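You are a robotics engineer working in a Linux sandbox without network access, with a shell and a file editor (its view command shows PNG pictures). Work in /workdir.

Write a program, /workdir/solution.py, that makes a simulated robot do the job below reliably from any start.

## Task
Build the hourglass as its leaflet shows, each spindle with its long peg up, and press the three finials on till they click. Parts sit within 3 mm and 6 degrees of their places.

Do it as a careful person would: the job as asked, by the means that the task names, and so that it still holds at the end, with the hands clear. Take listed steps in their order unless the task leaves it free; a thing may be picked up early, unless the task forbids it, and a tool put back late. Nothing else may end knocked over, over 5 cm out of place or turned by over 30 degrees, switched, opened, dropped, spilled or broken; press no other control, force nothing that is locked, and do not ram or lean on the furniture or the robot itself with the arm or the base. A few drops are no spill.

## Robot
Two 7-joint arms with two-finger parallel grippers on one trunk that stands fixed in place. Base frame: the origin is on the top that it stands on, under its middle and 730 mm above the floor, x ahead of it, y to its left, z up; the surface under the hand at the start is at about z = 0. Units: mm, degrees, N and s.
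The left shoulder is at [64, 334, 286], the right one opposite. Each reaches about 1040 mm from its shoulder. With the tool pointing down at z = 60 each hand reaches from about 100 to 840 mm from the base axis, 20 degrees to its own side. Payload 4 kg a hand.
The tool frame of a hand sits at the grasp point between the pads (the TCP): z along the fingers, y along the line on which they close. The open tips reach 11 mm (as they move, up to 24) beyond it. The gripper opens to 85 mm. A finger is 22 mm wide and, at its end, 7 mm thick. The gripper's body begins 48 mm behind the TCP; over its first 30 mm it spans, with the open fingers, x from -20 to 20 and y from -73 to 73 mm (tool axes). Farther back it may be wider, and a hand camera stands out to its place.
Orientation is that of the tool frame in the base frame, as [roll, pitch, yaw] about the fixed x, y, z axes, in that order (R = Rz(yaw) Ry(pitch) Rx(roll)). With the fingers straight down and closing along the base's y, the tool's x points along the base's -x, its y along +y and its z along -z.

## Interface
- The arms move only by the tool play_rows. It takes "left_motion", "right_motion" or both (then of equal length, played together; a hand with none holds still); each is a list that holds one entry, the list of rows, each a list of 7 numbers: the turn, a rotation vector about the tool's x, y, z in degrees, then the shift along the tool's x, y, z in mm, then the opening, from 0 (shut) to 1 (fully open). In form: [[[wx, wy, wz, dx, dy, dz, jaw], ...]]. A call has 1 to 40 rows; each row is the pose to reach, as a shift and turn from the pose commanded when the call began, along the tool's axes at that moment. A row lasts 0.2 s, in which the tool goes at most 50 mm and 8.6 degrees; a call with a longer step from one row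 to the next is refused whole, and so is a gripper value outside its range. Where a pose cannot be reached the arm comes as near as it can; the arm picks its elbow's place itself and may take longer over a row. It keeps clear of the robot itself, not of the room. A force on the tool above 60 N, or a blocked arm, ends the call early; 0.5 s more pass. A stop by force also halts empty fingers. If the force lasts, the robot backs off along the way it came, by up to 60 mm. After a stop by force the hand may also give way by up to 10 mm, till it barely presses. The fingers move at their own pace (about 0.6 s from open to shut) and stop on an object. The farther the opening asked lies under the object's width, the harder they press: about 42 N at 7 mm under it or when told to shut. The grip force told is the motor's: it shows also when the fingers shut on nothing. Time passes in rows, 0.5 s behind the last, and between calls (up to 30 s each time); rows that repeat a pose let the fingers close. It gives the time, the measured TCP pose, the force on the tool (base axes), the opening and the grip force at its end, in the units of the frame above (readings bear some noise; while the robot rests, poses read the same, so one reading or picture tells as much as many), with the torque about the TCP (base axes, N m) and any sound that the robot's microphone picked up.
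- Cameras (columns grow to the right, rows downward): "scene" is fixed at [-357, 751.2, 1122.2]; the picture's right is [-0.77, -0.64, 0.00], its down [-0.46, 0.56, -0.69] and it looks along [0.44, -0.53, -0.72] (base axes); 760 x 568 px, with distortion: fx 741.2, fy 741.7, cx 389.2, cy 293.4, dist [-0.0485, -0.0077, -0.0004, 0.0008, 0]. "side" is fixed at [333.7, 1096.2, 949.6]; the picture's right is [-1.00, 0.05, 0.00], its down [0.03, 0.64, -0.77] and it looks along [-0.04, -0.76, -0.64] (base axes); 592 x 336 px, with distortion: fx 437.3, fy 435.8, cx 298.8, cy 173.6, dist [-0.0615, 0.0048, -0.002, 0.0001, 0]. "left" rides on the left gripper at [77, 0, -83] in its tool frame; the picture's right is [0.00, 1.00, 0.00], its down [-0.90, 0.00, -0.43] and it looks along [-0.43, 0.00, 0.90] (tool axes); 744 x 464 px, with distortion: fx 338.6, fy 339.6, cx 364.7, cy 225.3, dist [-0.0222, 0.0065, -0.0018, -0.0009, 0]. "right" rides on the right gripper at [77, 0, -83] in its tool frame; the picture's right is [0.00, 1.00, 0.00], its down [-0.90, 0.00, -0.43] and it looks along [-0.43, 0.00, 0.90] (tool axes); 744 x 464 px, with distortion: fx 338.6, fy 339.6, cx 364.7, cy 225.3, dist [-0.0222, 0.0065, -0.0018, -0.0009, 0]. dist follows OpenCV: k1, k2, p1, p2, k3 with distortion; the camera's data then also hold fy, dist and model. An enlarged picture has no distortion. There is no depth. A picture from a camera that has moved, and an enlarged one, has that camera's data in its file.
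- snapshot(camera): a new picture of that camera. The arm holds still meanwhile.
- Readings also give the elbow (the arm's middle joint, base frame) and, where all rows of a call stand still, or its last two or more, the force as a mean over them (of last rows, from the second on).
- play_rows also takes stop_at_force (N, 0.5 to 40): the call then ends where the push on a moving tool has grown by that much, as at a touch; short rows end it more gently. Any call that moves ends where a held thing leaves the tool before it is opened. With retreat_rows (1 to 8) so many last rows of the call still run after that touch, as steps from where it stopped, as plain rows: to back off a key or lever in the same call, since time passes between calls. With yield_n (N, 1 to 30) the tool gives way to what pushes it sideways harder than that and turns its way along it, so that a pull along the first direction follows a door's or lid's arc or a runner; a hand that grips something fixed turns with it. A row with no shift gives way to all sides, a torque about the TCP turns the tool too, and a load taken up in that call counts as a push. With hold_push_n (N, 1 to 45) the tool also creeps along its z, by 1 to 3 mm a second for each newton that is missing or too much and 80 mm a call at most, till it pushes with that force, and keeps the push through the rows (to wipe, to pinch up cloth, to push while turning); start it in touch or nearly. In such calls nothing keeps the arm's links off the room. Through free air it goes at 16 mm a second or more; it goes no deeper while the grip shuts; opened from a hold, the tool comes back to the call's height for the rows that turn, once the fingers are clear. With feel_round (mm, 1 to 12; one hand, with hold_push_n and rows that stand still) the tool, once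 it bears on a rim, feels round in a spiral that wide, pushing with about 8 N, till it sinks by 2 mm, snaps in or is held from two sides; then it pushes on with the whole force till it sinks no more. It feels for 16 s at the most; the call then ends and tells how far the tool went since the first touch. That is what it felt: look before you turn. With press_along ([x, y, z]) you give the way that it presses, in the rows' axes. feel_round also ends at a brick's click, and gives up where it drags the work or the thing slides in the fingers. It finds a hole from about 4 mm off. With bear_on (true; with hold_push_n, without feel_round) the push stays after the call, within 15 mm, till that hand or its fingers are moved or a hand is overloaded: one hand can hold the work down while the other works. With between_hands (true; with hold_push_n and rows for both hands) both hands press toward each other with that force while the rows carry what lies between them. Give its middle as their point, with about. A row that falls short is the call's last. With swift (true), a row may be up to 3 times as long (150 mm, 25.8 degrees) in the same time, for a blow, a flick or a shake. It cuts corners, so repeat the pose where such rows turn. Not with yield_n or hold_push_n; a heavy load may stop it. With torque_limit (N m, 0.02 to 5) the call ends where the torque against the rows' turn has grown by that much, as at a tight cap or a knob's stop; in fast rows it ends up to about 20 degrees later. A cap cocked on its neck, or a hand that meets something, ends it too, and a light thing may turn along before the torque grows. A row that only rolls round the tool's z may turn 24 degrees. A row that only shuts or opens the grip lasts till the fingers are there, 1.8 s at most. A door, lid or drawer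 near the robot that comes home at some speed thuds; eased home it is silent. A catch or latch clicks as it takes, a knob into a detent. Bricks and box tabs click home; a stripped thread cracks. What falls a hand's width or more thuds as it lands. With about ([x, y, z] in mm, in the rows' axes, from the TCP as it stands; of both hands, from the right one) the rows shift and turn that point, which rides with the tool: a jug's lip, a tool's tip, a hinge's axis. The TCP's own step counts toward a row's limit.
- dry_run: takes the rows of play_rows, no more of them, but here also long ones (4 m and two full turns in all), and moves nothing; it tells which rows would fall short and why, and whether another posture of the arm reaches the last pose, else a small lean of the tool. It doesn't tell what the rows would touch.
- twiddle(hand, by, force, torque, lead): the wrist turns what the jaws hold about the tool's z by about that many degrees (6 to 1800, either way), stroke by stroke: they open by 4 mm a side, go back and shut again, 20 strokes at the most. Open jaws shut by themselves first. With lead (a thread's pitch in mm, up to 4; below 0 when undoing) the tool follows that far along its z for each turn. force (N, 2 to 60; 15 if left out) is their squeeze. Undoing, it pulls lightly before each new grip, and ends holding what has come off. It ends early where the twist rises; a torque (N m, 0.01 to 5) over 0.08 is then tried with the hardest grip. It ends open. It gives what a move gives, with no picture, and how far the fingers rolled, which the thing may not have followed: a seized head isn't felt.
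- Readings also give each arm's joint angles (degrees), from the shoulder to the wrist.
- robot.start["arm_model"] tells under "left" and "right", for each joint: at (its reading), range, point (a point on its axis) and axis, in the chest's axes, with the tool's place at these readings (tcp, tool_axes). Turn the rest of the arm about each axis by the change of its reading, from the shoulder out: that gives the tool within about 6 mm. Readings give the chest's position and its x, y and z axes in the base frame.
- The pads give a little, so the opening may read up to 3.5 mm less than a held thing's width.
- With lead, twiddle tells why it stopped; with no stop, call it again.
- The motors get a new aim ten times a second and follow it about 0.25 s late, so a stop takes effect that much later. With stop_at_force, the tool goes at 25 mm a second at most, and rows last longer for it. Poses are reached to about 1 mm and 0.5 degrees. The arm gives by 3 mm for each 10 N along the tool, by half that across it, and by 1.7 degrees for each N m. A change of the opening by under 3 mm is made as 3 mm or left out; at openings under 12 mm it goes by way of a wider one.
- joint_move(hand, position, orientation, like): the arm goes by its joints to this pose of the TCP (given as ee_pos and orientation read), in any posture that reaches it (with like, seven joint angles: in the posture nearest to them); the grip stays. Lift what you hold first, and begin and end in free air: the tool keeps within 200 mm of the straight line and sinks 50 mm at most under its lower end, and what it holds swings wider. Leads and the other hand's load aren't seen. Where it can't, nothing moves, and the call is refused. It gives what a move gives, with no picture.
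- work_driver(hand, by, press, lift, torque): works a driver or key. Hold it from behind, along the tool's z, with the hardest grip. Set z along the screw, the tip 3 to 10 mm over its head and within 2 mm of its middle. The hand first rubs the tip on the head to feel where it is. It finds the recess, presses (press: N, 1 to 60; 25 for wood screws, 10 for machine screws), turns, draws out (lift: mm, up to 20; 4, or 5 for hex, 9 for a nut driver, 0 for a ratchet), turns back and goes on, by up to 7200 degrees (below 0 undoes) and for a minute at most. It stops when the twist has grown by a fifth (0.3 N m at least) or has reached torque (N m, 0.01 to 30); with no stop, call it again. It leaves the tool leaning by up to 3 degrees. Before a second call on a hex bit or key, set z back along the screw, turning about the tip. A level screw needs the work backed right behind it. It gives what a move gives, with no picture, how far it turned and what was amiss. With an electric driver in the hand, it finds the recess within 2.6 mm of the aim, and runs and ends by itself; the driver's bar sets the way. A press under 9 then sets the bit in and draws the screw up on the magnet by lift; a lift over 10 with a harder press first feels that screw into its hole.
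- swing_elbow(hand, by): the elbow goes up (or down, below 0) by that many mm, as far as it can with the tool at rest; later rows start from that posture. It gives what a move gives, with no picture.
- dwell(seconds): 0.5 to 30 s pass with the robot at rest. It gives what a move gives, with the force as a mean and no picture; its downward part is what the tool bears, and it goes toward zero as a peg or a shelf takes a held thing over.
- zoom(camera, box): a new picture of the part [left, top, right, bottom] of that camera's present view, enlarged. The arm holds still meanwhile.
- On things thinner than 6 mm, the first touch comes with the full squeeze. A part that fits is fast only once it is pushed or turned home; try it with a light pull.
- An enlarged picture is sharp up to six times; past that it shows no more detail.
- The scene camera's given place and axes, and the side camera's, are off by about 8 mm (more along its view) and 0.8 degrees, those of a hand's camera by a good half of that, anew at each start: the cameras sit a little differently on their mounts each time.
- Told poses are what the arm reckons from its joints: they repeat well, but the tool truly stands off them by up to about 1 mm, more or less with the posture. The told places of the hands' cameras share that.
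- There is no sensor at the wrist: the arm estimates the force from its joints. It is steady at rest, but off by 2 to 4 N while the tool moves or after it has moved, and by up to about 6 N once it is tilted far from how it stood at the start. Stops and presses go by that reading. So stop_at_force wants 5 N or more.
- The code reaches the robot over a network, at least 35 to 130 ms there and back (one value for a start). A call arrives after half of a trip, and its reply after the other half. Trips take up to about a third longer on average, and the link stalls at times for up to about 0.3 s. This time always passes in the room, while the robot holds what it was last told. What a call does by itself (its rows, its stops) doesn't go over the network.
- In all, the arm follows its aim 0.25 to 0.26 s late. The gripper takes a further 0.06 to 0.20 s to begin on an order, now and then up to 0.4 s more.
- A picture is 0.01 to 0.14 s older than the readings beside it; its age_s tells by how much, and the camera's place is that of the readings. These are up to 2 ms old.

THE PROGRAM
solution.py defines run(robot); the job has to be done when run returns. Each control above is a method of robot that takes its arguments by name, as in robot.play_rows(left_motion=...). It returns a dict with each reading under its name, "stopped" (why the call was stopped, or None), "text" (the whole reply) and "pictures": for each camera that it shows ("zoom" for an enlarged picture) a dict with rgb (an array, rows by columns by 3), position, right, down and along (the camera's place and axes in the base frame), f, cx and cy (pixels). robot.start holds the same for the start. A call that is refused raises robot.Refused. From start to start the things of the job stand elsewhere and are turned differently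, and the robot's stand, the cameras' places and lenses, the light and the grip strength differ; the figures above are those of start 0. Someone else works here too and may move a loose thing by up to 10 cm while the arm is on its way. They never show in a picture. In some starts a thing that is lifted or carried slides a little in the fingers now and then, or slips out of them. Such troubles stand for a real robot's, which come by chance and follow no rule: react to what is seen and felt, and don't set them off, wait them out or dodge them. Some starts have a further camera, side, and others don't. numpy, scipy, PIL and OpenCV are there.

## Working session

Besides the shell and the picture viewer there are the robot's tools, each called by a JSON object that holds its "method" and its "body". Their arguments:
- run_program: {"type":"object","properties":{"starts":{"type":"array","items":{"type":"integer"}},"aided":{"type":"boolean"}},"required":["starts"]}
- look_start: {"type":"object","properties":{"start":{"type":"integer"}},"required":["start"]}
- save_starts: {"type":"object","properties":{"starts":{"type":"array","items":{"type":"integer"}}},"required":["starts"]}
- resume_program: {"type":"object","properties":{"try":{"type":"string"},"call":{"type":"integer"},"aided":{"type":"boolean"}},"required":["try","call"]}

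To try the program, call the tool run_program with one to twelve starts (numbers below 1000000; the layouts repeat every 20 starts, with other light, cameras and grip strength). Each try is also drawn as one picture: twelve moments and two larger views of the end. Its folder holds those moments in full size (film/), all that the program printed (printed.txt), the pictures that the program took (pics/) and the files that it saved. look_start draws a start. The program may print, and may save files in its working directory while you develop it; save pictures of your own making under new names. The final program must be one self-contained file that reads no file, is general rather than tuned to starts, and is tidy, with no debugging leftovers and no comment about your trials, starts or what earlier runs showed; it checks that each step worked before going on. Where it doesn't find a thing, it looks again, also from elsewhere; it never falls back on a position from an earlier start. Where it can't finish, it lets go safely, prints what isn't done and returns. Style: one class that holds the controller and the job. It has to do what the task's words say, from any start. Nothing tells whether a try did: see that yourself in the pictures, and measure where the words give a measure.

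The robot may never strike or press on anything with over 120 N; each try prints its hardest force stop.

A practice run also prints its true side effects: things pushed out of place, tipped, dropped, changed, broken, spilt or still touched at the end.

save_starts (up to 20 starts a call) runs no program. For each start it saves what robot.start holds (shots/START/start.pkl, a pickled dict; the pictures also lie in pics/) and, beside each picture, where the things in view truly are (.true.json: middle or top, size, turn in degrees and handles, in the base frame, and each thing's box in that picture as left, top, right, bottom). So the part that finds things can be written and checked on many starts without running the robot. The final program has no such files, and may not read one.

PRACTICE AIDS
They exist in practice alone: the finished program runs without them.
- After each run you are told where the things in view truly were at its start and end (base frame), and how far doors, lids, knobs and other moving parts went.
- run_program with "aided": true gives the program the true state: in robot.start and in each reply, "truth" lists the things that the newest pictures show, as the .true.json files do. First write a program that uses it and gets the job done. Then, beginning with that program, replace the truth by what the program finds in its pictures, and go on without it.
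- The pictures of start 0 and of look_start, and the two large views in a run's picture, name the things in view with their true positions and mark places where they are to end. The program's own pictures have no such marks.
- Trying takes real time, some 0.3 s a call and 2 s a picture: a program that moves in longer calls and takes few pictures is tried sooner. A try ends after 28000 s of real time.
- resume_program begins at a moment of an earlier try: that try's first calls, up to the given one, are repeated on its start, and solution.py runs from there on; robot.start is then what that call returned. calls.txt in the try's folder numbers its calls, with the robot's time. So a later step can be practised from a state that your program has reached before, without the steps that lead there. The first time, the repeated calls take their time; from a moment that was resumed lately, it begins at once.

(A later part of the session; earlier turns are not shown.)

```bash
cd /workdir && cat src/10_head.py src/15_shapes.py src/20_vision.py
```

```text
"""Builds the hourglass: cork seat, sand glass, three spindles, top and three finials on the foot.

Lengths are in mm and angles in degrees. A pose is a 4 x 4 matrix in the base frame. Every part is
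a solid of revolution; its own z runs along its axis and points up in the finished hourglass.
"""
import contextlib
import functools
import itertools
import re
from types import SimpleNamespace

import cv2
import numpy as np
from scipy.ndimage import gaussian_filter1d
from scipy.spatial import cKDTree
from scipy.spatial.transform import Rotation

HANDS = ('left', 'right')
OTHER = {'left': 'right', 'right': 'left'}
UP = np.array([0.0, 0.0, 1.0])

# The parts. Each has its origin in the middle of its underside; a spindle has it in its middle bead.
HOLE_CIRCLE = 45.0
FOOT_FACE, RECESS_FLOOR, SEAT_FLOOR, TOP_FACE = 22.0, 17.0, 5.0, 16.0
SHOULDER, SHORT_TIP, LONG_TIP, CRADLE_HEIGHT = 70.0, -81.0, 96.0, 21.0
DISCS = ('foot', 'top')
COUNTS = {'foot': 1, 'seat': 1, 'glass': 1, 'spindle': 3, 'top': 1, 'finial': 3}
BULK = {  # cylinders that enclose a part: radius, from, to
    'foot': [(61, 0, 22)],
    'seat': [(19, 0, 14)],
    'glass': [(27, 10, 134), (14, 0, 144)],
    'spindle': [(9, -70, 70), (5, -81, 96)],
    'top': [(61, 0, 16), (14, 16, 32)],
    'finial': [(11, 0, 25)],
}
GRIP = {  # width between the pads, height of the point that they hold, its depth behind the tips, lowest place of a tip
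    'seat': (38, 14.5, 10, 6.5),
    'glass': (53.5, 112, 18, 0),
    'spindle': (17.5, 62, 10, -70),
    'top': (27.5, 25, 10, 18.5),
    'finial': (21.5, 12, 10, 2),
}
DEPTH = {'seat': 5, 'glass': 9, 'spindle': 11, 'top': 26, 'finial': 10}  # how far a part sinks in, or onto, its hosts
HOSTS = {'seat': ['foot'], 'glass': ['foot', 'seat'], 'spindle': ['foot'], 'top': ['foot', 'spindle', 'glass'],
         'finial': ['top', 'spindle']}
ATTEMPTS = 28  # actions that one step of the leaflet may take
TILTS = (0, 12, -12, 24, -24, 36, -36, 46, -46)

# The hand in its tool frame, without the fingers, as balls: x, y, z, radius.
HAND_BALLS = [(0, 0, -275, 50), (0, 0, -235, 44), (0, 0, -195, 42), (0, 0, -160, 42), (0, 0, -125, 43),
              (0, 18, -76, 29), (0, -18, -76, 29), (58, 30, -155, 28), (58, 0, -155, 28), (58, -30, -155, 28),
              (80, 0, -99, 24), (-44, 0, -101, 26)]
JAW_SPAN = 85.0

CAMERA_SLACK = np.array([4, 4, 8, 0.6, 0.6, 0.6])  # how far its told place and turn may be off
TRUSTED = 30  # the edges of a view err together: they count as no more than so many
HEADINGS = np.array([[np.cos(angle), np.sin(angle)] for angle in np.radians(range(-123, 124, 3))])  # of possible walls
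SILL_DEPTH = 80  # how far a window sill may stand out from a wall
SILL_LOW, SILL_HIGH = 390, 475  # and between which heights
STATIONS = np.array([  # where the cameras aim, so that their views cover the table within the arms' reach
    [450, 50, 0], [400, 450, 0], [100, 600, 0], [130, 180, 0], [130, -150, 0],
    [550, -300, 0], [380, -550, 0], [80, -650, 0], [300, -900, 0]], float)


# ---------------------------------------------------------------------------------------- geometry

def turn(vector):
    """Rotation matrix, or matrices, of rotation vectors in degrees."""
    return Rotation.from_rotvec(vector, degrees=True).as_matrix()


def pose_of(place=(0, 0, 0), rotation=np.eye(3)):
    pose = np.eye(4)
    pose[:3, :3], pose[:3, 3] = rotation, place
    return pose


def spin(angle):
    """A turn about z, as a pose."""
    return pose_of(rotation=turn([0, 0, angle]))


def shifted(pose, by):
    return pose_of(pose[:3, 3] + by, pose[:3, :3])


def carry_over(pose, points):
    return np.asarray(points, float) @ pose[:3, :3].T + pose[:3, 3]


def unit(vector):
    return vector / np.linalg.norm(vector, axis=-1, keepdims=True)


def axes_from(z, x):
    """The rotation with this z and with its x as near as may be to the given one."""
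    z = unit(np.asarray(z, float))
    y = unit(np.cross(z, x))
    return np.c_[np.cross(y, z), y, z]


def angle_between(a, b):
    return np.degrees(np.arccos(np.clip(unit(a) @ unit(b), -1, 1)))


def gap_between(a, b):
    """Shift and turn from one pose to another, in the axes of the first."""
    step = np.linalg.inv(a) @ b
    return step[:3, 3], Rotation.from_matrix(step[:3, :3]).as_rotvec(degrees=True)


def bearing_of(vector):
    return np.degrees(np.arctan2(vector[1], vector[0]))


def cylinder(name, pose, radius, low, high):
    return name, pose @ pose_of([0, 0, (low + high) / 2]), (0, 0, (high - low) / 2, radius)


def block(name, low, high, pose=np.eye(4)):
    low, high = np.array(low, float), np.array(high, float)
    return name, pose @ pose_of((low + high) / 2), (*np.abs(high - low) / 2, 0)


def distance_to_solid(points, solid):
    """Signed distance of points from an upright cylinder or a block."""
    _, pose, size = solid
    over = np.abs((points - pose[:3, 3]) @ pose[:3, :3]) - size[:3]
    x, y, z = over[..., 0], over[..., 1], over[..., 2]
    flat = np.hypot(np.maximum(x, 0), np.maximum(y, 0)) + np.minimum(np.maximum(x, y), 0) - size[3]
    return np.hypot(np.maximum(flat, 0), np.maximum(z, 0)) + np.minimum(np.maximum(flat, z), 0)


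# -------------------------------------------------------------------------------------- kinematics

def arm_from_model(model, chest):
    """The arm stretched out: the steps from joint to joint, and which way each joint turns."""
    rotation, shift, points, axes = np.eye(3), np.zeros(3), [], []
    for point, axis, reading in zip(np.array(model['point']), unit(np.array(model['axis'])), model['at']):
        points.append(rotation @ point + shift)
        axes.append(rotation @ axis)
        back = turn(-reading * axis)
        shift, rotation = rotation @ (point - back @ point) + shift, rotation @ back
    points = np.array(points + [rotation @ model['tcp'] + shift]) + chest
    return SimpleNamespace(
        steps=np.diff(points, axis=0, prepend=0), signs=np.round(np.sum(axes, axis=1)), limits=np.array(model['range']),
        tool=np.round(rotation @ np.array(model['tool_axes']).T), shoulder=np.r_[points[0, :2], points[1, 2]],
        lengths=np.diff(points[1::2, 2]))


def joint_turns(joint, angles):
    """The joints turn about z and y by turns."""
    i, k = ((0, 1), (2, 0))[joint % 2]
    rotations = np.tile(np.eye(3), (len(angles), 1, 1))
    rotations[:, i, i] = rotations[:, k, k] = np.cos(angles)
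    rotations[:, k, i], rotations[:, i, k] = np.sin(angles), -np.sin(angles)
    return rotations


def forward(arm, postures):
    """Tool poses, joint places and joint axes of a stack of postures."""
    angles = np.radians(np.atleast_2d(postures)) * arm.signs
    rotation, place, places, axes = np.tile(np.eye(3), (len(angles), 1, 1)), 0, [], []
    for joint in range(7):
        place = place + rotation @ arm.steps[joint]
        places.append(place)
        axes.append(rotation[:, :, 2 - joint % 2] * arm.signs[joint])
        rotation = rotation @ joint_turns(joint, angles[:, joint])
    tools = np.tile(np.eye(4), (len(angles), 1, 1))
    tools[:, :3, :3], tools[:, :3, 3] = rotation @ arm.tool, place + rotation @ arm.steps[7]
    return tools, np.stack(places, 1), np.stack(axes, 1)


def follow(arm, postures, goals, rounds=5):
    """The nearest postures that put the tool at the goals, and whether they get there."""
    for _ in range(rounds):
        tools, places, axes = forward(arm, postures)
        twist = Rotation.from_matrix(goals[:, :3, :3] @ tools[:, :3, :3].transpose(0, 2, 1)).as_rotvec()
        miss = np.c_[goals[:, :3, 3] - tools[:, :3, 3], 300 * twist]
        effect = np.concatenate([np.cross(axes, tools[:, None, :3, 3] - places), 300 * axes], 2)
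        pull = np.linalg.solve(effect.transpose(0, 2, 1) @ effect + 25 * np.eye(6), miss[..., None])
        postures = postures + np.clip(np.degrees(effect @ pull)[..., 0], -20, 20)
    return postures, np.linalg.norm(miss, axis=1) < 1


def rough_postures(arm, goals, swings=np.arange(-80, 81, 20)):
    """Postures for each goal with the elbow swung round, and the index of the goal of each."""
    upper, fore, hand = arm.lengths
    reach = goals[:, :3, 3] - hand * goals[:, :3, 2] - arm.shoulder
    span = np.linalg.norm(reach, axis=1)
    within = np.flatnonzero((span > upper - fore + 1) & (span < upper + fore - 1))
    grid = np.meshgrid(within, np.radians(swings), [1, -1], [1, -1], indexing='ij')
    index, swing, lean, cock = (values.ravel() for values in grid)
    along, span = unit(reach[index]), span[index, None]
    side = unit(np.cross(UP, along) + 1e-9)
    out = np.cross(along, side) * np.cos(swing)[:, None] + side * np.sin(swing)[:, None]
    ahead = (upper ** 2 - fore ** 2 + span ** 2) / (2 * span)
    elbow = along * ahead + out * np.sqrt(upper ** 2 - ahead ** 2)
    rotation, angles = np.tile(np.eye(3), (len(index), 1, 1)), []
    for link, sign in ((elbow, lean), (along * span - elbow, 1), (goals[index, :3, 2], cock)):
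        x, y, z = np.einsum('nji,nj->in', rotation, unit(link))
        angles += [np.arctan2(sign * y, sign * x), sign * np.arccos(np.clip(z, -1, 1))]
        rotation = rotation @ joint_turns(0, angles[-2]) @ joint_turns(1, angles[-1])
    rest = rotation.transpose(0, 2, 1) @ goals[index, :3, :3] @ arm.tool.T
    angles.append(np.arctan2(rest[:, 1, 0], rest[:, 0, 0]))
    return np.degrees(np.stack(angles, 1)) * arm.signs, index


def joint_room(arm, postures):
    """How far each joint is from its nearer end."""
    return np.minimum(postures - arm.limits[:, 0], arm.limits[:, 1] - postures)


def awkwardness(arm, postures):
    """The cost of being near a joint's end, or near a stretched elbow or wrist."""
    ends = np.maximum([25, 15, 25, 12, 25, 15, 25] - joint_room(arm, postures), 0).sum(1)
    return 2 * ends + np.maximum(25 - np.abs(postures[:, 5]), 0) + 2 * np.maximum(25 - postures[:, 3], 0)


def tip_reach(opening):
    """How far the finger tips stand beyond the TCP: they swing on 57 mm links."""
    return np.sqrt(57 ** 2 - (opening / 2 - 7) ** 2) - 32.8


def hand_balls(opening, load=None):
    """The hand as balls in the tool frame, and which of them are finger tips or the held part."""
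    half, tip = opening / 2, tip_reach(opening)
    links = [(0, side * y, z, radius) for side in (1, -1) for y, z, radius in
             ((51 + half / 6, -75, 21), (half + 26, tip - 52, 19), (half + 9, tip - 44, 17))]
    tips = [(x, side * (half + 6.5), tip - back, 8) for side in (1, -1) for x in (5, -5) for back in (7, 18, 29)]
    if load is not None:
        tips += [(*carry_over(load.pose, ball[:3]), ball[3]) for ball in part_balls(load.kind)]
    balls = np.array(HAND_BALLS + links + tips, float)
    return balls, np.arange(len(balls)) >= len(balls) - len(tips)


def finger_blocks(tool, opening):
    """The fingers as blocks, to tell what they hide."""
    half, tip = opening / 2, tip_reach(opening)
    return [block('finger', [-width, side * (half + near), tip - far], [width, side * (half + out), tip - back], tool)
            for side in (1, -1) for width, near, out, back, far in ((11.5, 0.3, 14, -1, 40), (19, 0, 45, 38, 90))]


def centre_of(kind, pose):
    return carry_over(pose, [0, 0, np.mean(BULK[kind][0][1:])])


def overlapping(*parts):
    """Whether two parts would take up the same room."""
    return any(distance_to_solid(centre_of(one.kind, one.pose), cylinder('', two.pose, *BULK[two.kind][0])) < 5
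               for one, two in itertools.permutations(parts))


def part_balls(kind):
    """A part as balls in its own frame: x, y, z, radius."""
    radius, low, high = BULK[kind][0]
    if kind == 'top':
        return [(*turn([0, 0, angle]) @ [47, 0, 7], 16) for angle in range(0, 360, 30)]
    low, high = (SHORT_TIP, LONG_TIP) if kind == 'spindle' else (low, high)
    count = int(np.ceil((high - low) / radius / 1.5))
    return [(0, 0, z, radius + 1) for z in np.linspace(low, high, 2 * count + 1)[1::2]]


def lowest_tip(tool, width):
    """The height of the lowest corner of the finger tips."""
    corners = [[x, y, tip_reach(width)] for x in (-11, 11) for y in (-width / 2 - 7, width / 2 + 7)]
    return carry_over(tool, corners)[:, 2].min()


def shut_tips(tilt):
    """The tool's pose with its shut finger tips pointing down at the origin, tilted about the closing line."""
    return pose_of(rotation=np.diag([1.0, -1, -1]) @ turn([0, tilt, 0])) @ pose_of([0, 0, -tip_reach(0)])


def grasp_on(kind, tilt, height=None):
    """The tool's pose on a part. At tilt 0 it comes from the upper end; it tilts about the closing line."""
    width, usual, depth, lowest = GRIP[kind]
    rotation = np.diag([1.0, -1, -1]) @ turn([0, tilt, 0])
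    tool = pose_of(UP * (height or usual) - rotation[:, 2] * (tip_reach(width) - depth), rotation)
    return shifted(tool, UP * max(lowest - lowest_tip(tool, width), 0)) if abs(tilt) <= 90 and not height else tool


def grasps_on(kind):
    """The grasps to pick a part up with, the plainest first, each with a cost for how far it is from that."""
    if kind == 'spindle':
        return [(cost + 3 * abs(lean), grasp_on(kind, side * (90 + lean), height))
                for height, cost in ((-7.5, 0), (-62, 100), (62, 400)) for lean in (0, 24, -24) for side in (1, -1)]
    return [(2 * abs(tilt), spin(angle) @ grasp_on(kind, tilt)) for tilt in TILTS + (90, -90, 134, -134, 180)
            for angle in (range(0, 120, 15) if kind == 'top' else [0])]


def aligned(kind, pose, like):
    """A part's pose, turned about its axis as near to another as its symmetry allows."""
    if kind in DISCS:
        return max((pose @ spin(angle) for angle in (0, 120, 240)), key=lambda turned: turned[:3, 0] @ like[:3, 0])
    return pose_of(pose[:3, 3], axes_from(pose[:3, 2], like[:3, 0]))


def aligned_grasp(rest, roll, load):
    """The tool's pose with which a held part takes a rest, with the closing line level."""
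    across = np.linalg.inv(load.pose)[:3, 1]
    return rest @ spin(roll + 90 - bearing_of(across)) @ np.linalg.inv(load.pose)


def gaps_to_balls(centres, radii, others, other_radii):
    """The least gap between each set of balls and some further balls."""
    squares = (centres ** 2).sum(2)[..., None] + (others ** 2).sum(1) - 2 * centres @ others.T
    return (np.sqrt(np.maximum(squares, 0)) - radii[:, None] - other_radii).min((1, 2))



# -------------------------------------------------------------------------------------------- shapes

def mirrored(half, about):
    return [(radius, 2 * about - height) for radius, height in reversed(half)] + half


TURNING = [(8.9, 0.7), (8, 2.8), (6.5, 4.5), (6.6, 5.3), (7.8, 9.2), (8.5, 13.8), (8.1, 19.1), (6.6, 27.7), (5.5, 34.4),
           (5.2, 41.5), (5.7, 43.7), (7.3, 45.3), (8.3, 47), (8.3, 48.6), (7.5, 50.2), (6, 51.6), (8.9, 53.7),
           (8.9, 69.8), (4.9, 69.8)]
BULB = [(3.4, 72.1), (8.4, 77.6), (14.7, 84.2), (20.7, 93.5), (25.5, 104.3), (26.9, 112), (25.7, 120.1), (22.2, 127.3),
        (14, 133.7), (13.8, 143), (12.9, 144), (0, 144)]
MOULDING = [(60.6, -14), (61.2, -11), (60.7, -8.2), (59.7, -6.6), (58.1, -5.4), (59.2, -2.4), (57.6, 0)]
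< truncated lines 324-330 >
... 17.5), (24.2, 23.4), (25.7, 32.3), (0, 44.6)],
    'spindle': [(0, -81), (3.6, -81), (4.9, -79.9), *mirrored(TURNING, 0), (4.9, 94.4), (3.4, 95.7), (0, 95.7)],
    'finial': [(0, 0), (10, 0), (10.7, 0.5), (10.9, 9.1), (8.7, 10.5), (9.7, 13), (10.2, 16), (9.3, 19.8), (7.2, 22.9),
               (3.6, 24.8), (0, 25)],
    'blind hole': [(7, 22), (5.95, 22), (5.05, 21.1)],
    'through hole': [(7, 16), (5.45, 16), (5.45, 15)],
}
HOLES = [spin(angle) @ pose_of([HOLE_CIRCLE, 0, 0]) for angle in (0, 120, 240)]
DETAILS = {'foot': [('blind hole', hole) for hole in HOLES], 'top': [('through hole', hole) for hole in HOLES],
           'glass': [('sand', np.eye(4))]}
OPAQUE = {'glass': 'sand'}
LEAFLET = [  # the steps in their order: a kind of part and its place on the foot
    ('seat', pose_of(UP * RECESS_FLOOR)),
    ('glass', pose_of(UP * (RECESS_FLOOR + SEAT_FLOOR))),
    *(('spindle', shifted(hole, UP * (FOOT_FACE + SHOULDER))) for hole in HOLES),
    ('top', pose_of(UP * (FOOT_FACE + 2 * SHOULDER))),
    *(('finial', shifted(hole, UP * (FOOT_FACE + 2 * SHOULDER + TOP_FACE))) for hole in HOLES),
]

SHADES = {  # least and greatest warmth, rosiness and lightness against the table
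    'foot': ((0.08, 0.03, -1.3), (0.85, 0.35, 0.4)), 'top': ((0.08, 0.03, -1.3), (0.85, 0.35, 0.4)),
    'seat': ((0.35, -0.2, -0.8), (1.1, -0.01, 0.4)), 'finial': ((0.45, -0.1, -1), (1.4, 0.15, 0.4)),
    'spindle': ((0.12, -0.25, -0.25), (0.65, -0.03, 1.5)), 'glass': ((-1, -0.15, -0.6), (-0.08, 0.15, 1)),
}
LEAST_SHARE = {'foot': 0.42, 'top': 0.45, 'seat': 0.48, 'glass': 0.38, 'spindle': 0.5, 'finial': 0.52}
GOOD_SHARE = {'foot': 0.6, 'top': 0.65, 'seat': 0.65, 'glass': 0.5, 'spindle': 0.65, 'finial': 0.7}
RESTS = {  # how a part may lie on the table: the height of its origin and its tilt, the usual way first
    'foot': [(0, 0)], 'top': [(0, 0)], 'seat': [(0, 0), (14, 180), (19, 90)], 'glass': [(0, 0), (27, 90)],
    'spindle': [(CRADLE_HEIGHT, 90), (9, 90)], 'finial': [(0, 0), (12, 96)],
}
PERCHES = {'top': (186,), 'finial': (178,)}  # heights at which a fallen part may come to lie on what is built


def at_rest(kind, pose, leeway=1):
    """A pose set exactly to the rest that it is close to, if there is one."""
    axis, centre, (radius, low, high) = pose[:3, 2], centre_of(kind, pose), BULK[kind][0]
    for height, tilt in sorted(RESTS[kind], key=lambda rest: abs(rest[0] - pose[2, 3])):
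        rotation = axes_from(turn([0, 0, bearing_of(axis)]) @ turn([0, tilt, 0]) @ UP, pose[:3, 0])
        rest = pose_of(UP * height, rotation)
        step = centre - centre_of(kind, rest)
        lean = angle_between(axis, rotation[:, 2]) * max(2 * radius, high - low)
        if abs(step[2]) < 3.5 * leeway and lean < 250 * leeway:
            return shifted(rest, step * [1, 1, 0])
    return pose


@functools.cache
def rings_of(shape):
    """Points on the convex hull of a shape."""
    corners = cv2.convexHull(np.array(PROFILES[shape], np.float32))[:, 0]
    turns = turn([[0, 0, angle] for angle in range(0, 360, 15)])
    return np.concatenate([turns @ [radius, 0, height] for radius, height in corners])


@functools.cache
def surface_of(shape):
    """Samples of a profile's sides, samples of its rims, and a map of what lies inside it."""
    profile = np.array(PROFILES[shape], float)
    steps = np.diff(profile, axis=0)
    normals, spacing = unit(steps[:, ::-1] * [1, -1]), 0.8 + profile[:, 0].max() / 35
    sides = [(*start + step * share, *normal) for start, step, normal in zip(profile, steps, normals) if normal[0]
             for share in np.linspace(0, 1, 2 * int(np.ceil(np.linalg.norm(step) / spacing)) + 1)[1::2]]
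    rims = [(*corner, angle, *before, *after) for corner, before, after in zip(profile[1:], normals, normals[1:])
            for angle in np.linspace(0, 2 * np.pi, int(2 * np.pi * corner[0] / spacing), endpoint=False)]
    inside = cv2.fillPoly(np.zeros((1000, 260), np.uint8), [np.round((profile + [0, 100]) * 4).astype(np.int32)], 1)
    return np.array(sides).T, np.array(rims).T, inside > 0


def within(shape, pose, points):
    x, y, z = np.moveaxis((points - pose[:3, 3]) @ pose[:3, :3], -1, 0)
    rows, columns = np.clip(4 * z + 400.5, 0, 999), np.minimum(4 * np.hypot(x, y) + 0.5, 259)
    return surface_of(shape)[2][rows.astype(int), columns.astype(int)]


def edges_of(shape, pose, eye):
    """Points on the outlines and creases that a shape turns to an eye, and the way across each."""
    sides, rims, _ = surface_of(shape)
    eye = (eye - pose[:3, 3]) @ pose[:3, :3]
    bearing, reach = np.arctan2(eye[1], eye[0]), np.hypot(eye[0], eye[1]) + 1e-6

    def ring(radius, height, angle):
        return np.c_[radius * np.cos(angle), radius * np.sin(angle), height]

    radius, height, out, up = sides
    cosine = (radius - up / out * (eye[2] - height)) / reach
    radius, height, out, up, cosine = np.tile(np.vstack([sides, cosine])[:, np.abs(cosine) < 1], 2)
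    angle = bearing + np.arccos(cosine) * np.repeat([1, -1], len(cosine) // 2)
    points, across = ring(radius, height, angle), ring(out, up, angle)
    radius, height, angle, *normals = rims
    first, second = (out * (reach * np.cos(angle - bearing) - radius) + up * (eye[2] - height) > 0
                     for out, up in (normals[:2], normals[2:]))
    sharp = normals[0] * normals[2] + normals[1] * normals[3] < 0.77
    corners, outward = ring(radius, height, angle), ring(normals[0] + normals[2], normals[1] + normals[3], angle)
    square = unit(np.cross(ring(1, 0 * angle, angle + np.pi / 2), eye - corners))
    square *= np.sign((square * outward).sum(1, keepdims=True) + 1e-9)
    shown = (first != second) | (first & sharp)
    outward = np.r_[across, unit(outward[shown])]
    points, across = np.r_[points, corners[shown]], np.r_[across, square[shown]]
    return carry_over(pose, points), across @ pose[:3, :3].T, outward @ pose[:3, :3].T


# ------------------------------------------------------------------------------------------ pictures

def camera_pose(picture):
    axes = np.array([picture['right'], picture['down'], picture['along']]).T
    return pose_of(picture['position'], Rotation.from_matrix(axes).as_matrix())


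def lens_of(picture):
    return np.array([[picture['f'], 0, picture['cx']], [0, picture.get('fy', picture['f']), picture['cy']], [0, 0, 1]])


def view_of(picture):
    """A picture without distortion, as warmth (red over blue), rosiness (both over green) and lightness."""
    lens, rgb = lens_of(picture), np.asarray(picture['rgb'], np.float32)
    maps = cv2.initUndistortRectifyMap(lens, np.array(picture.get('dist', [0.0] * 5)), None, lens, rgb.shape[1::-1], 5)
    logs = np.log(np.maximum(cv2.remap(rgb, *maps, cv2.INTER_CUBIC, borderMode=cv2.BORDER_REPLICATE), 0) + 6)
    shades = logs @ np.array([[1, 1, 1 / 3], [0, -2, 1 / 3], [-1, 1, 1 / 3]], np.float32)
    return SimpleNamespace(lens=lens, pose=camera_pose(picture), shades=shades)


def project(view, points):
    seen = (points - view.pose[:3, 3]) @ view.pose[:3, :3] @ view.lens.T
    return seen[..., :2] / np.maximum(seen[..., 2:], 1)


def rays(view, pixels):
    """Directions in the base frame, one unit deep each."""
    pixels = np.concatenate([pixels, np.ones_like(pixels[..., :1])], -1)
    return pixels @ (view.pose[:3, :3] @ np.linalg.inv(view.lens)).T


def on_level(view, pixels, height):
    along = rays(view, pixels)
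    return view.pose[:3, 3] + along * (height - view.pose[2, 3]) / np.minimum(along[..., 2:], -1e-3)


def in_picture(view, pixels):
    return ((pixels > 2) & (pixels < np.array(view.shades.shape[1::-1]) - 3)).all(-1)


def shows(view, points):
    """Whether a view takes in each point, clear of the robot."""
    pixels = project(view, points)
    inside = in_picture(view, pixels)
    inside[inside] = ~view.blind[tuple(pixels[inside].astype(int).T[::-1])]
    return inside


def covered_by(view, centres, radii):
    """The pixels that these balls hide."""
    height, width = view.shades.shape[:2]
    along = unit(rays(view, np.dstack(np.meshgrid(np.arange(1.5, width, 4), np.arange(1.5, height, 4)))))
    ranges = np.linalg.norm(centres - view.pose[:3, 3], axis=1)
    out = ranges > radii + 10
    covered = along @ (centres[out] - view.pose[:3, 3]).T > np.sqrt(ranges[out] ** 2 - radii[out] ** 2)
    return cv2.resize(covered.any(2).astype(np.uint8), (width, height), interpolation=cv2.INTER_NEAREST) > 0


def stereo_points(view, others):
    """The points of the room that a view and some others from nearby places agree on."""
    def texture(view):
        light = cv2.GaussianBlur(view.shades[..., 2], (0, 0), 1)
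        return (light - cv2.GaussianBlur(light, (0, 0), 5)) * ~view.blind

    def pooled(values):
        return cv2.GaussianBlur(values, (0, 0), 3)

    fixed, nearness = texture(view)[::2, ::2], np.linspace(1 / 1400, 1 / 140, 90)
    power, scores = pooled(fixed ** 2), np.zeros((len(nearness), *fixed.shape), np.float32)
    for other in others:
        moving, step = texture(other), np.linalg.inv(other.pose) @ view.pose
        for score, value in zip(scores, nearness):
            warp = other.lens @ (step[:3, :3] + np.outer(step[:3, 3], [0, 0, value])) @ np.linalg.inv(view.lens)
            warped = cv2.warpPerspective(moving, warp * [2, 2, 1], fixed.shape[::-1],
                                         flags=cv2.INTER_LINEAR | cv2.WARP_INVERSE_MAP)
            score += pooled(fixed * warped) / np.sqrt(power * pooled(warped ** 2) + 1e-12) / len(others)
    peak = scores.argmax(0).clip(1, len(nearness) - 2)
    before, best, after = (np.take_along_axis(scores, peak[None] + side, 0)[0] for side in (-1, 0, 1))
    rival = np.where(np.abs(np.arange(len(nearness))[:, None, None] - peak) > 3, scores, -1).max(0)
    sure = (best > 0.72) & (1 - rival > 2 * (1 - best) + 0.05) & ~view.blind[::2, ::2]
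    levels = np.where(sure, 16 * (peak + summit(before, best, after)), 0).astype(np.int16)
    rows, columns = np.nonzero(cv2.filterSpeckles(levels, 0, 80, 12)[0])
    depths = 1 / np.interp(levels[rows, columns] / 16, np.arange(len(nearness)), nearness)
    return view.pose[:3, 3] + rays(view, 2.0 * np.c_[columns, rows]) * depths[:, None]


def summit(before, here, after):
    """Where a parabola through three neighbouring values peaks."""
    return np.clip((before - after) / (2 * (before + after - 2 * here) - 1e-9), -1, 1)


def against_table(view):
    """The shades of a view less those of the table round about."""
    gain, zero = np.array([100, 100, 40], np.float32), np.array([128, 128, 0], np.float32)
    coarse = np.clip(view.shades * gain + zero, 0, 255).astype(np.uint8)
    coarse[view.blind] = np.median(coarse[~view.blind], 0)
    window = int(min(40 * view.lens[0, 0] / view.pose[2, 3], 60)) * 2 + 1
    table = cv2.resize(cv2.medianBlur(coarse[::4, ::4], window), view.blind.shape[::-1])
    return (cv2.GaussianBlur(view.shades, (0, 0), 1) - (table - zero) / gain) * ~view.blind[..., None]


def blobs_in(view):
    """Patches that stand out from the table: the convex outline and the shade of each."""
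    shades = against_table(view)
    warmth, rose = shades[..., 0], cv2.GaussianBlur(shades[..., 1], (0, 0), 1.5)
    for mask in (warmth > 0.12, warmth > 0.22, warmth > 0.4, warmth > 0.65, rose > 0.05, rose < -0.05,
                 warmth < -0.08, warmth < -0.2):
        mask = cv2.morphologyEx(mask.astype(np.uint8), cv2.MORPH_OPEN, np.ones((3, 3)))
        _, labels, boxes, _ = cv2.connectedComponentsWithStats(mask)
        for label, (left, top, width, height, area) in enumerate(boxes[1:], 1):
            if area > 30:
                patch = labels[top:top + height, left:left + width] == label
                rows, columns = np.nonzero(patch) + np.array([[top], [left]])
                outline = cv2.convexHull(np.c_[columns, rows].astype(np.float32))[:, 0]
                if area > 0.4 * cv2.contourArea(outline) > 0:
                    yield outline, np.median(shades[rows, columns], 0)


def outline_of(view, kind, pose):
    """The convex outline of what is opaque of a part."""
    return cv2.convexHull(project(view, carry_over(pose, rings_of(OPAQUE.get(kind, kind)))).astype(np.float32))[:, 0]


def without(view, parts):
    """A view in which these parts make no blobs."""
    blind = view.blind.astype(np.uint8)
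    for part in parts:
        if shows(view, centre_of(part.kind, part.pose)[None])[0]:
            cv2.fillConvexPoly(blind, outline_of(view, part.kind, part.pose).astype(np.int32), 1)
    return SimpleNamespace(**vars(view) | {'blind': cv2.dilate(blind, np.ones((5, 5))) > 0})


def middle_of(outline):
    moments = cv2.moments(outline)
    return np.array([moments['m10'], moments['m01']]) / max(moments['m00'], 1e-6)


def sightings(view, wanted):
    """The poses in which parts would look like the blobs of a view: overlap, kind, pose, best first.

    wanted: for each kind, the rests to try.
    """
    found = []
    for outline, shade in blobs_in(view):
        middle, area = middle_of(outline), cv2.contourArea(outline)
        for kind, rests in wanted.items():
            if not ((shade > SHADES[kind][0]) & (shade < SHADES[kind][1])).all():
                continue
            for height, tilt in rests:
                flat = on_level(view, outline, height)[:, :2]
                lengthwise = np.linalg.svd(flat - flat.mean(0))[2][0]
                turns = [0, 180] if kind == 'spindle' else range(0, 360, 15) if 10 < tilt < 170 else [0]
                for angle in bearing_of(lengthwise) + np.array(turns):
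                    pose = pose_of(on_level(view, middle, height), turn([0, 0, angle]) @ turn([0, tilt, 0]))
                    for _ in range(3):
                        expected = outline_of(view, kind, pose)
                        pose[:3, 3] = on_level(view, project(view, pose[:3, 3]) + middle - middle_of(expected), height)
                        if not 0.3 < cv2.contourArea(expected) / area < 3:
                            break
                    else:
                        common = cv2.intersectConvexConvex(expected, outline)[0]
                        found.append((common / (area + cv2.contourArea(expected) - common), kind, pose))
    return sorted((sighting for sighting in found if sighting[0] > 0.6), key=lambda sighting: -sighting[0])


def turned_to_holes(view, kind, pose):
    """A disc's pose, turned so that its holes lie on the darkest spots."""
    angles = np.arange(0, 360, 1.5)
    spots = [[HOLE_CIRCLE + x, y, FOOT_FACE if kind == 'foot' else TOP_FACE] for x in (-2, 0, 2) for y in (-2, 0, 2)]
    pixels = project(view, np.array([carry_over(pose @ spin(angle), spots) for angle in angles])).astype(np.float32)
    light = cv2.remap(view.shades[..., 2], pixels, None, cv2.INTER_LINEAR, borderMode=cv2.BORDER_REPLICATE).mean(1)
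    light -= (np.roll(light, 9) + np.roll(light, -9)) / 2
    return pose @ spin(angles[light.reshape(3, -1).sum(0).argmin()])
```

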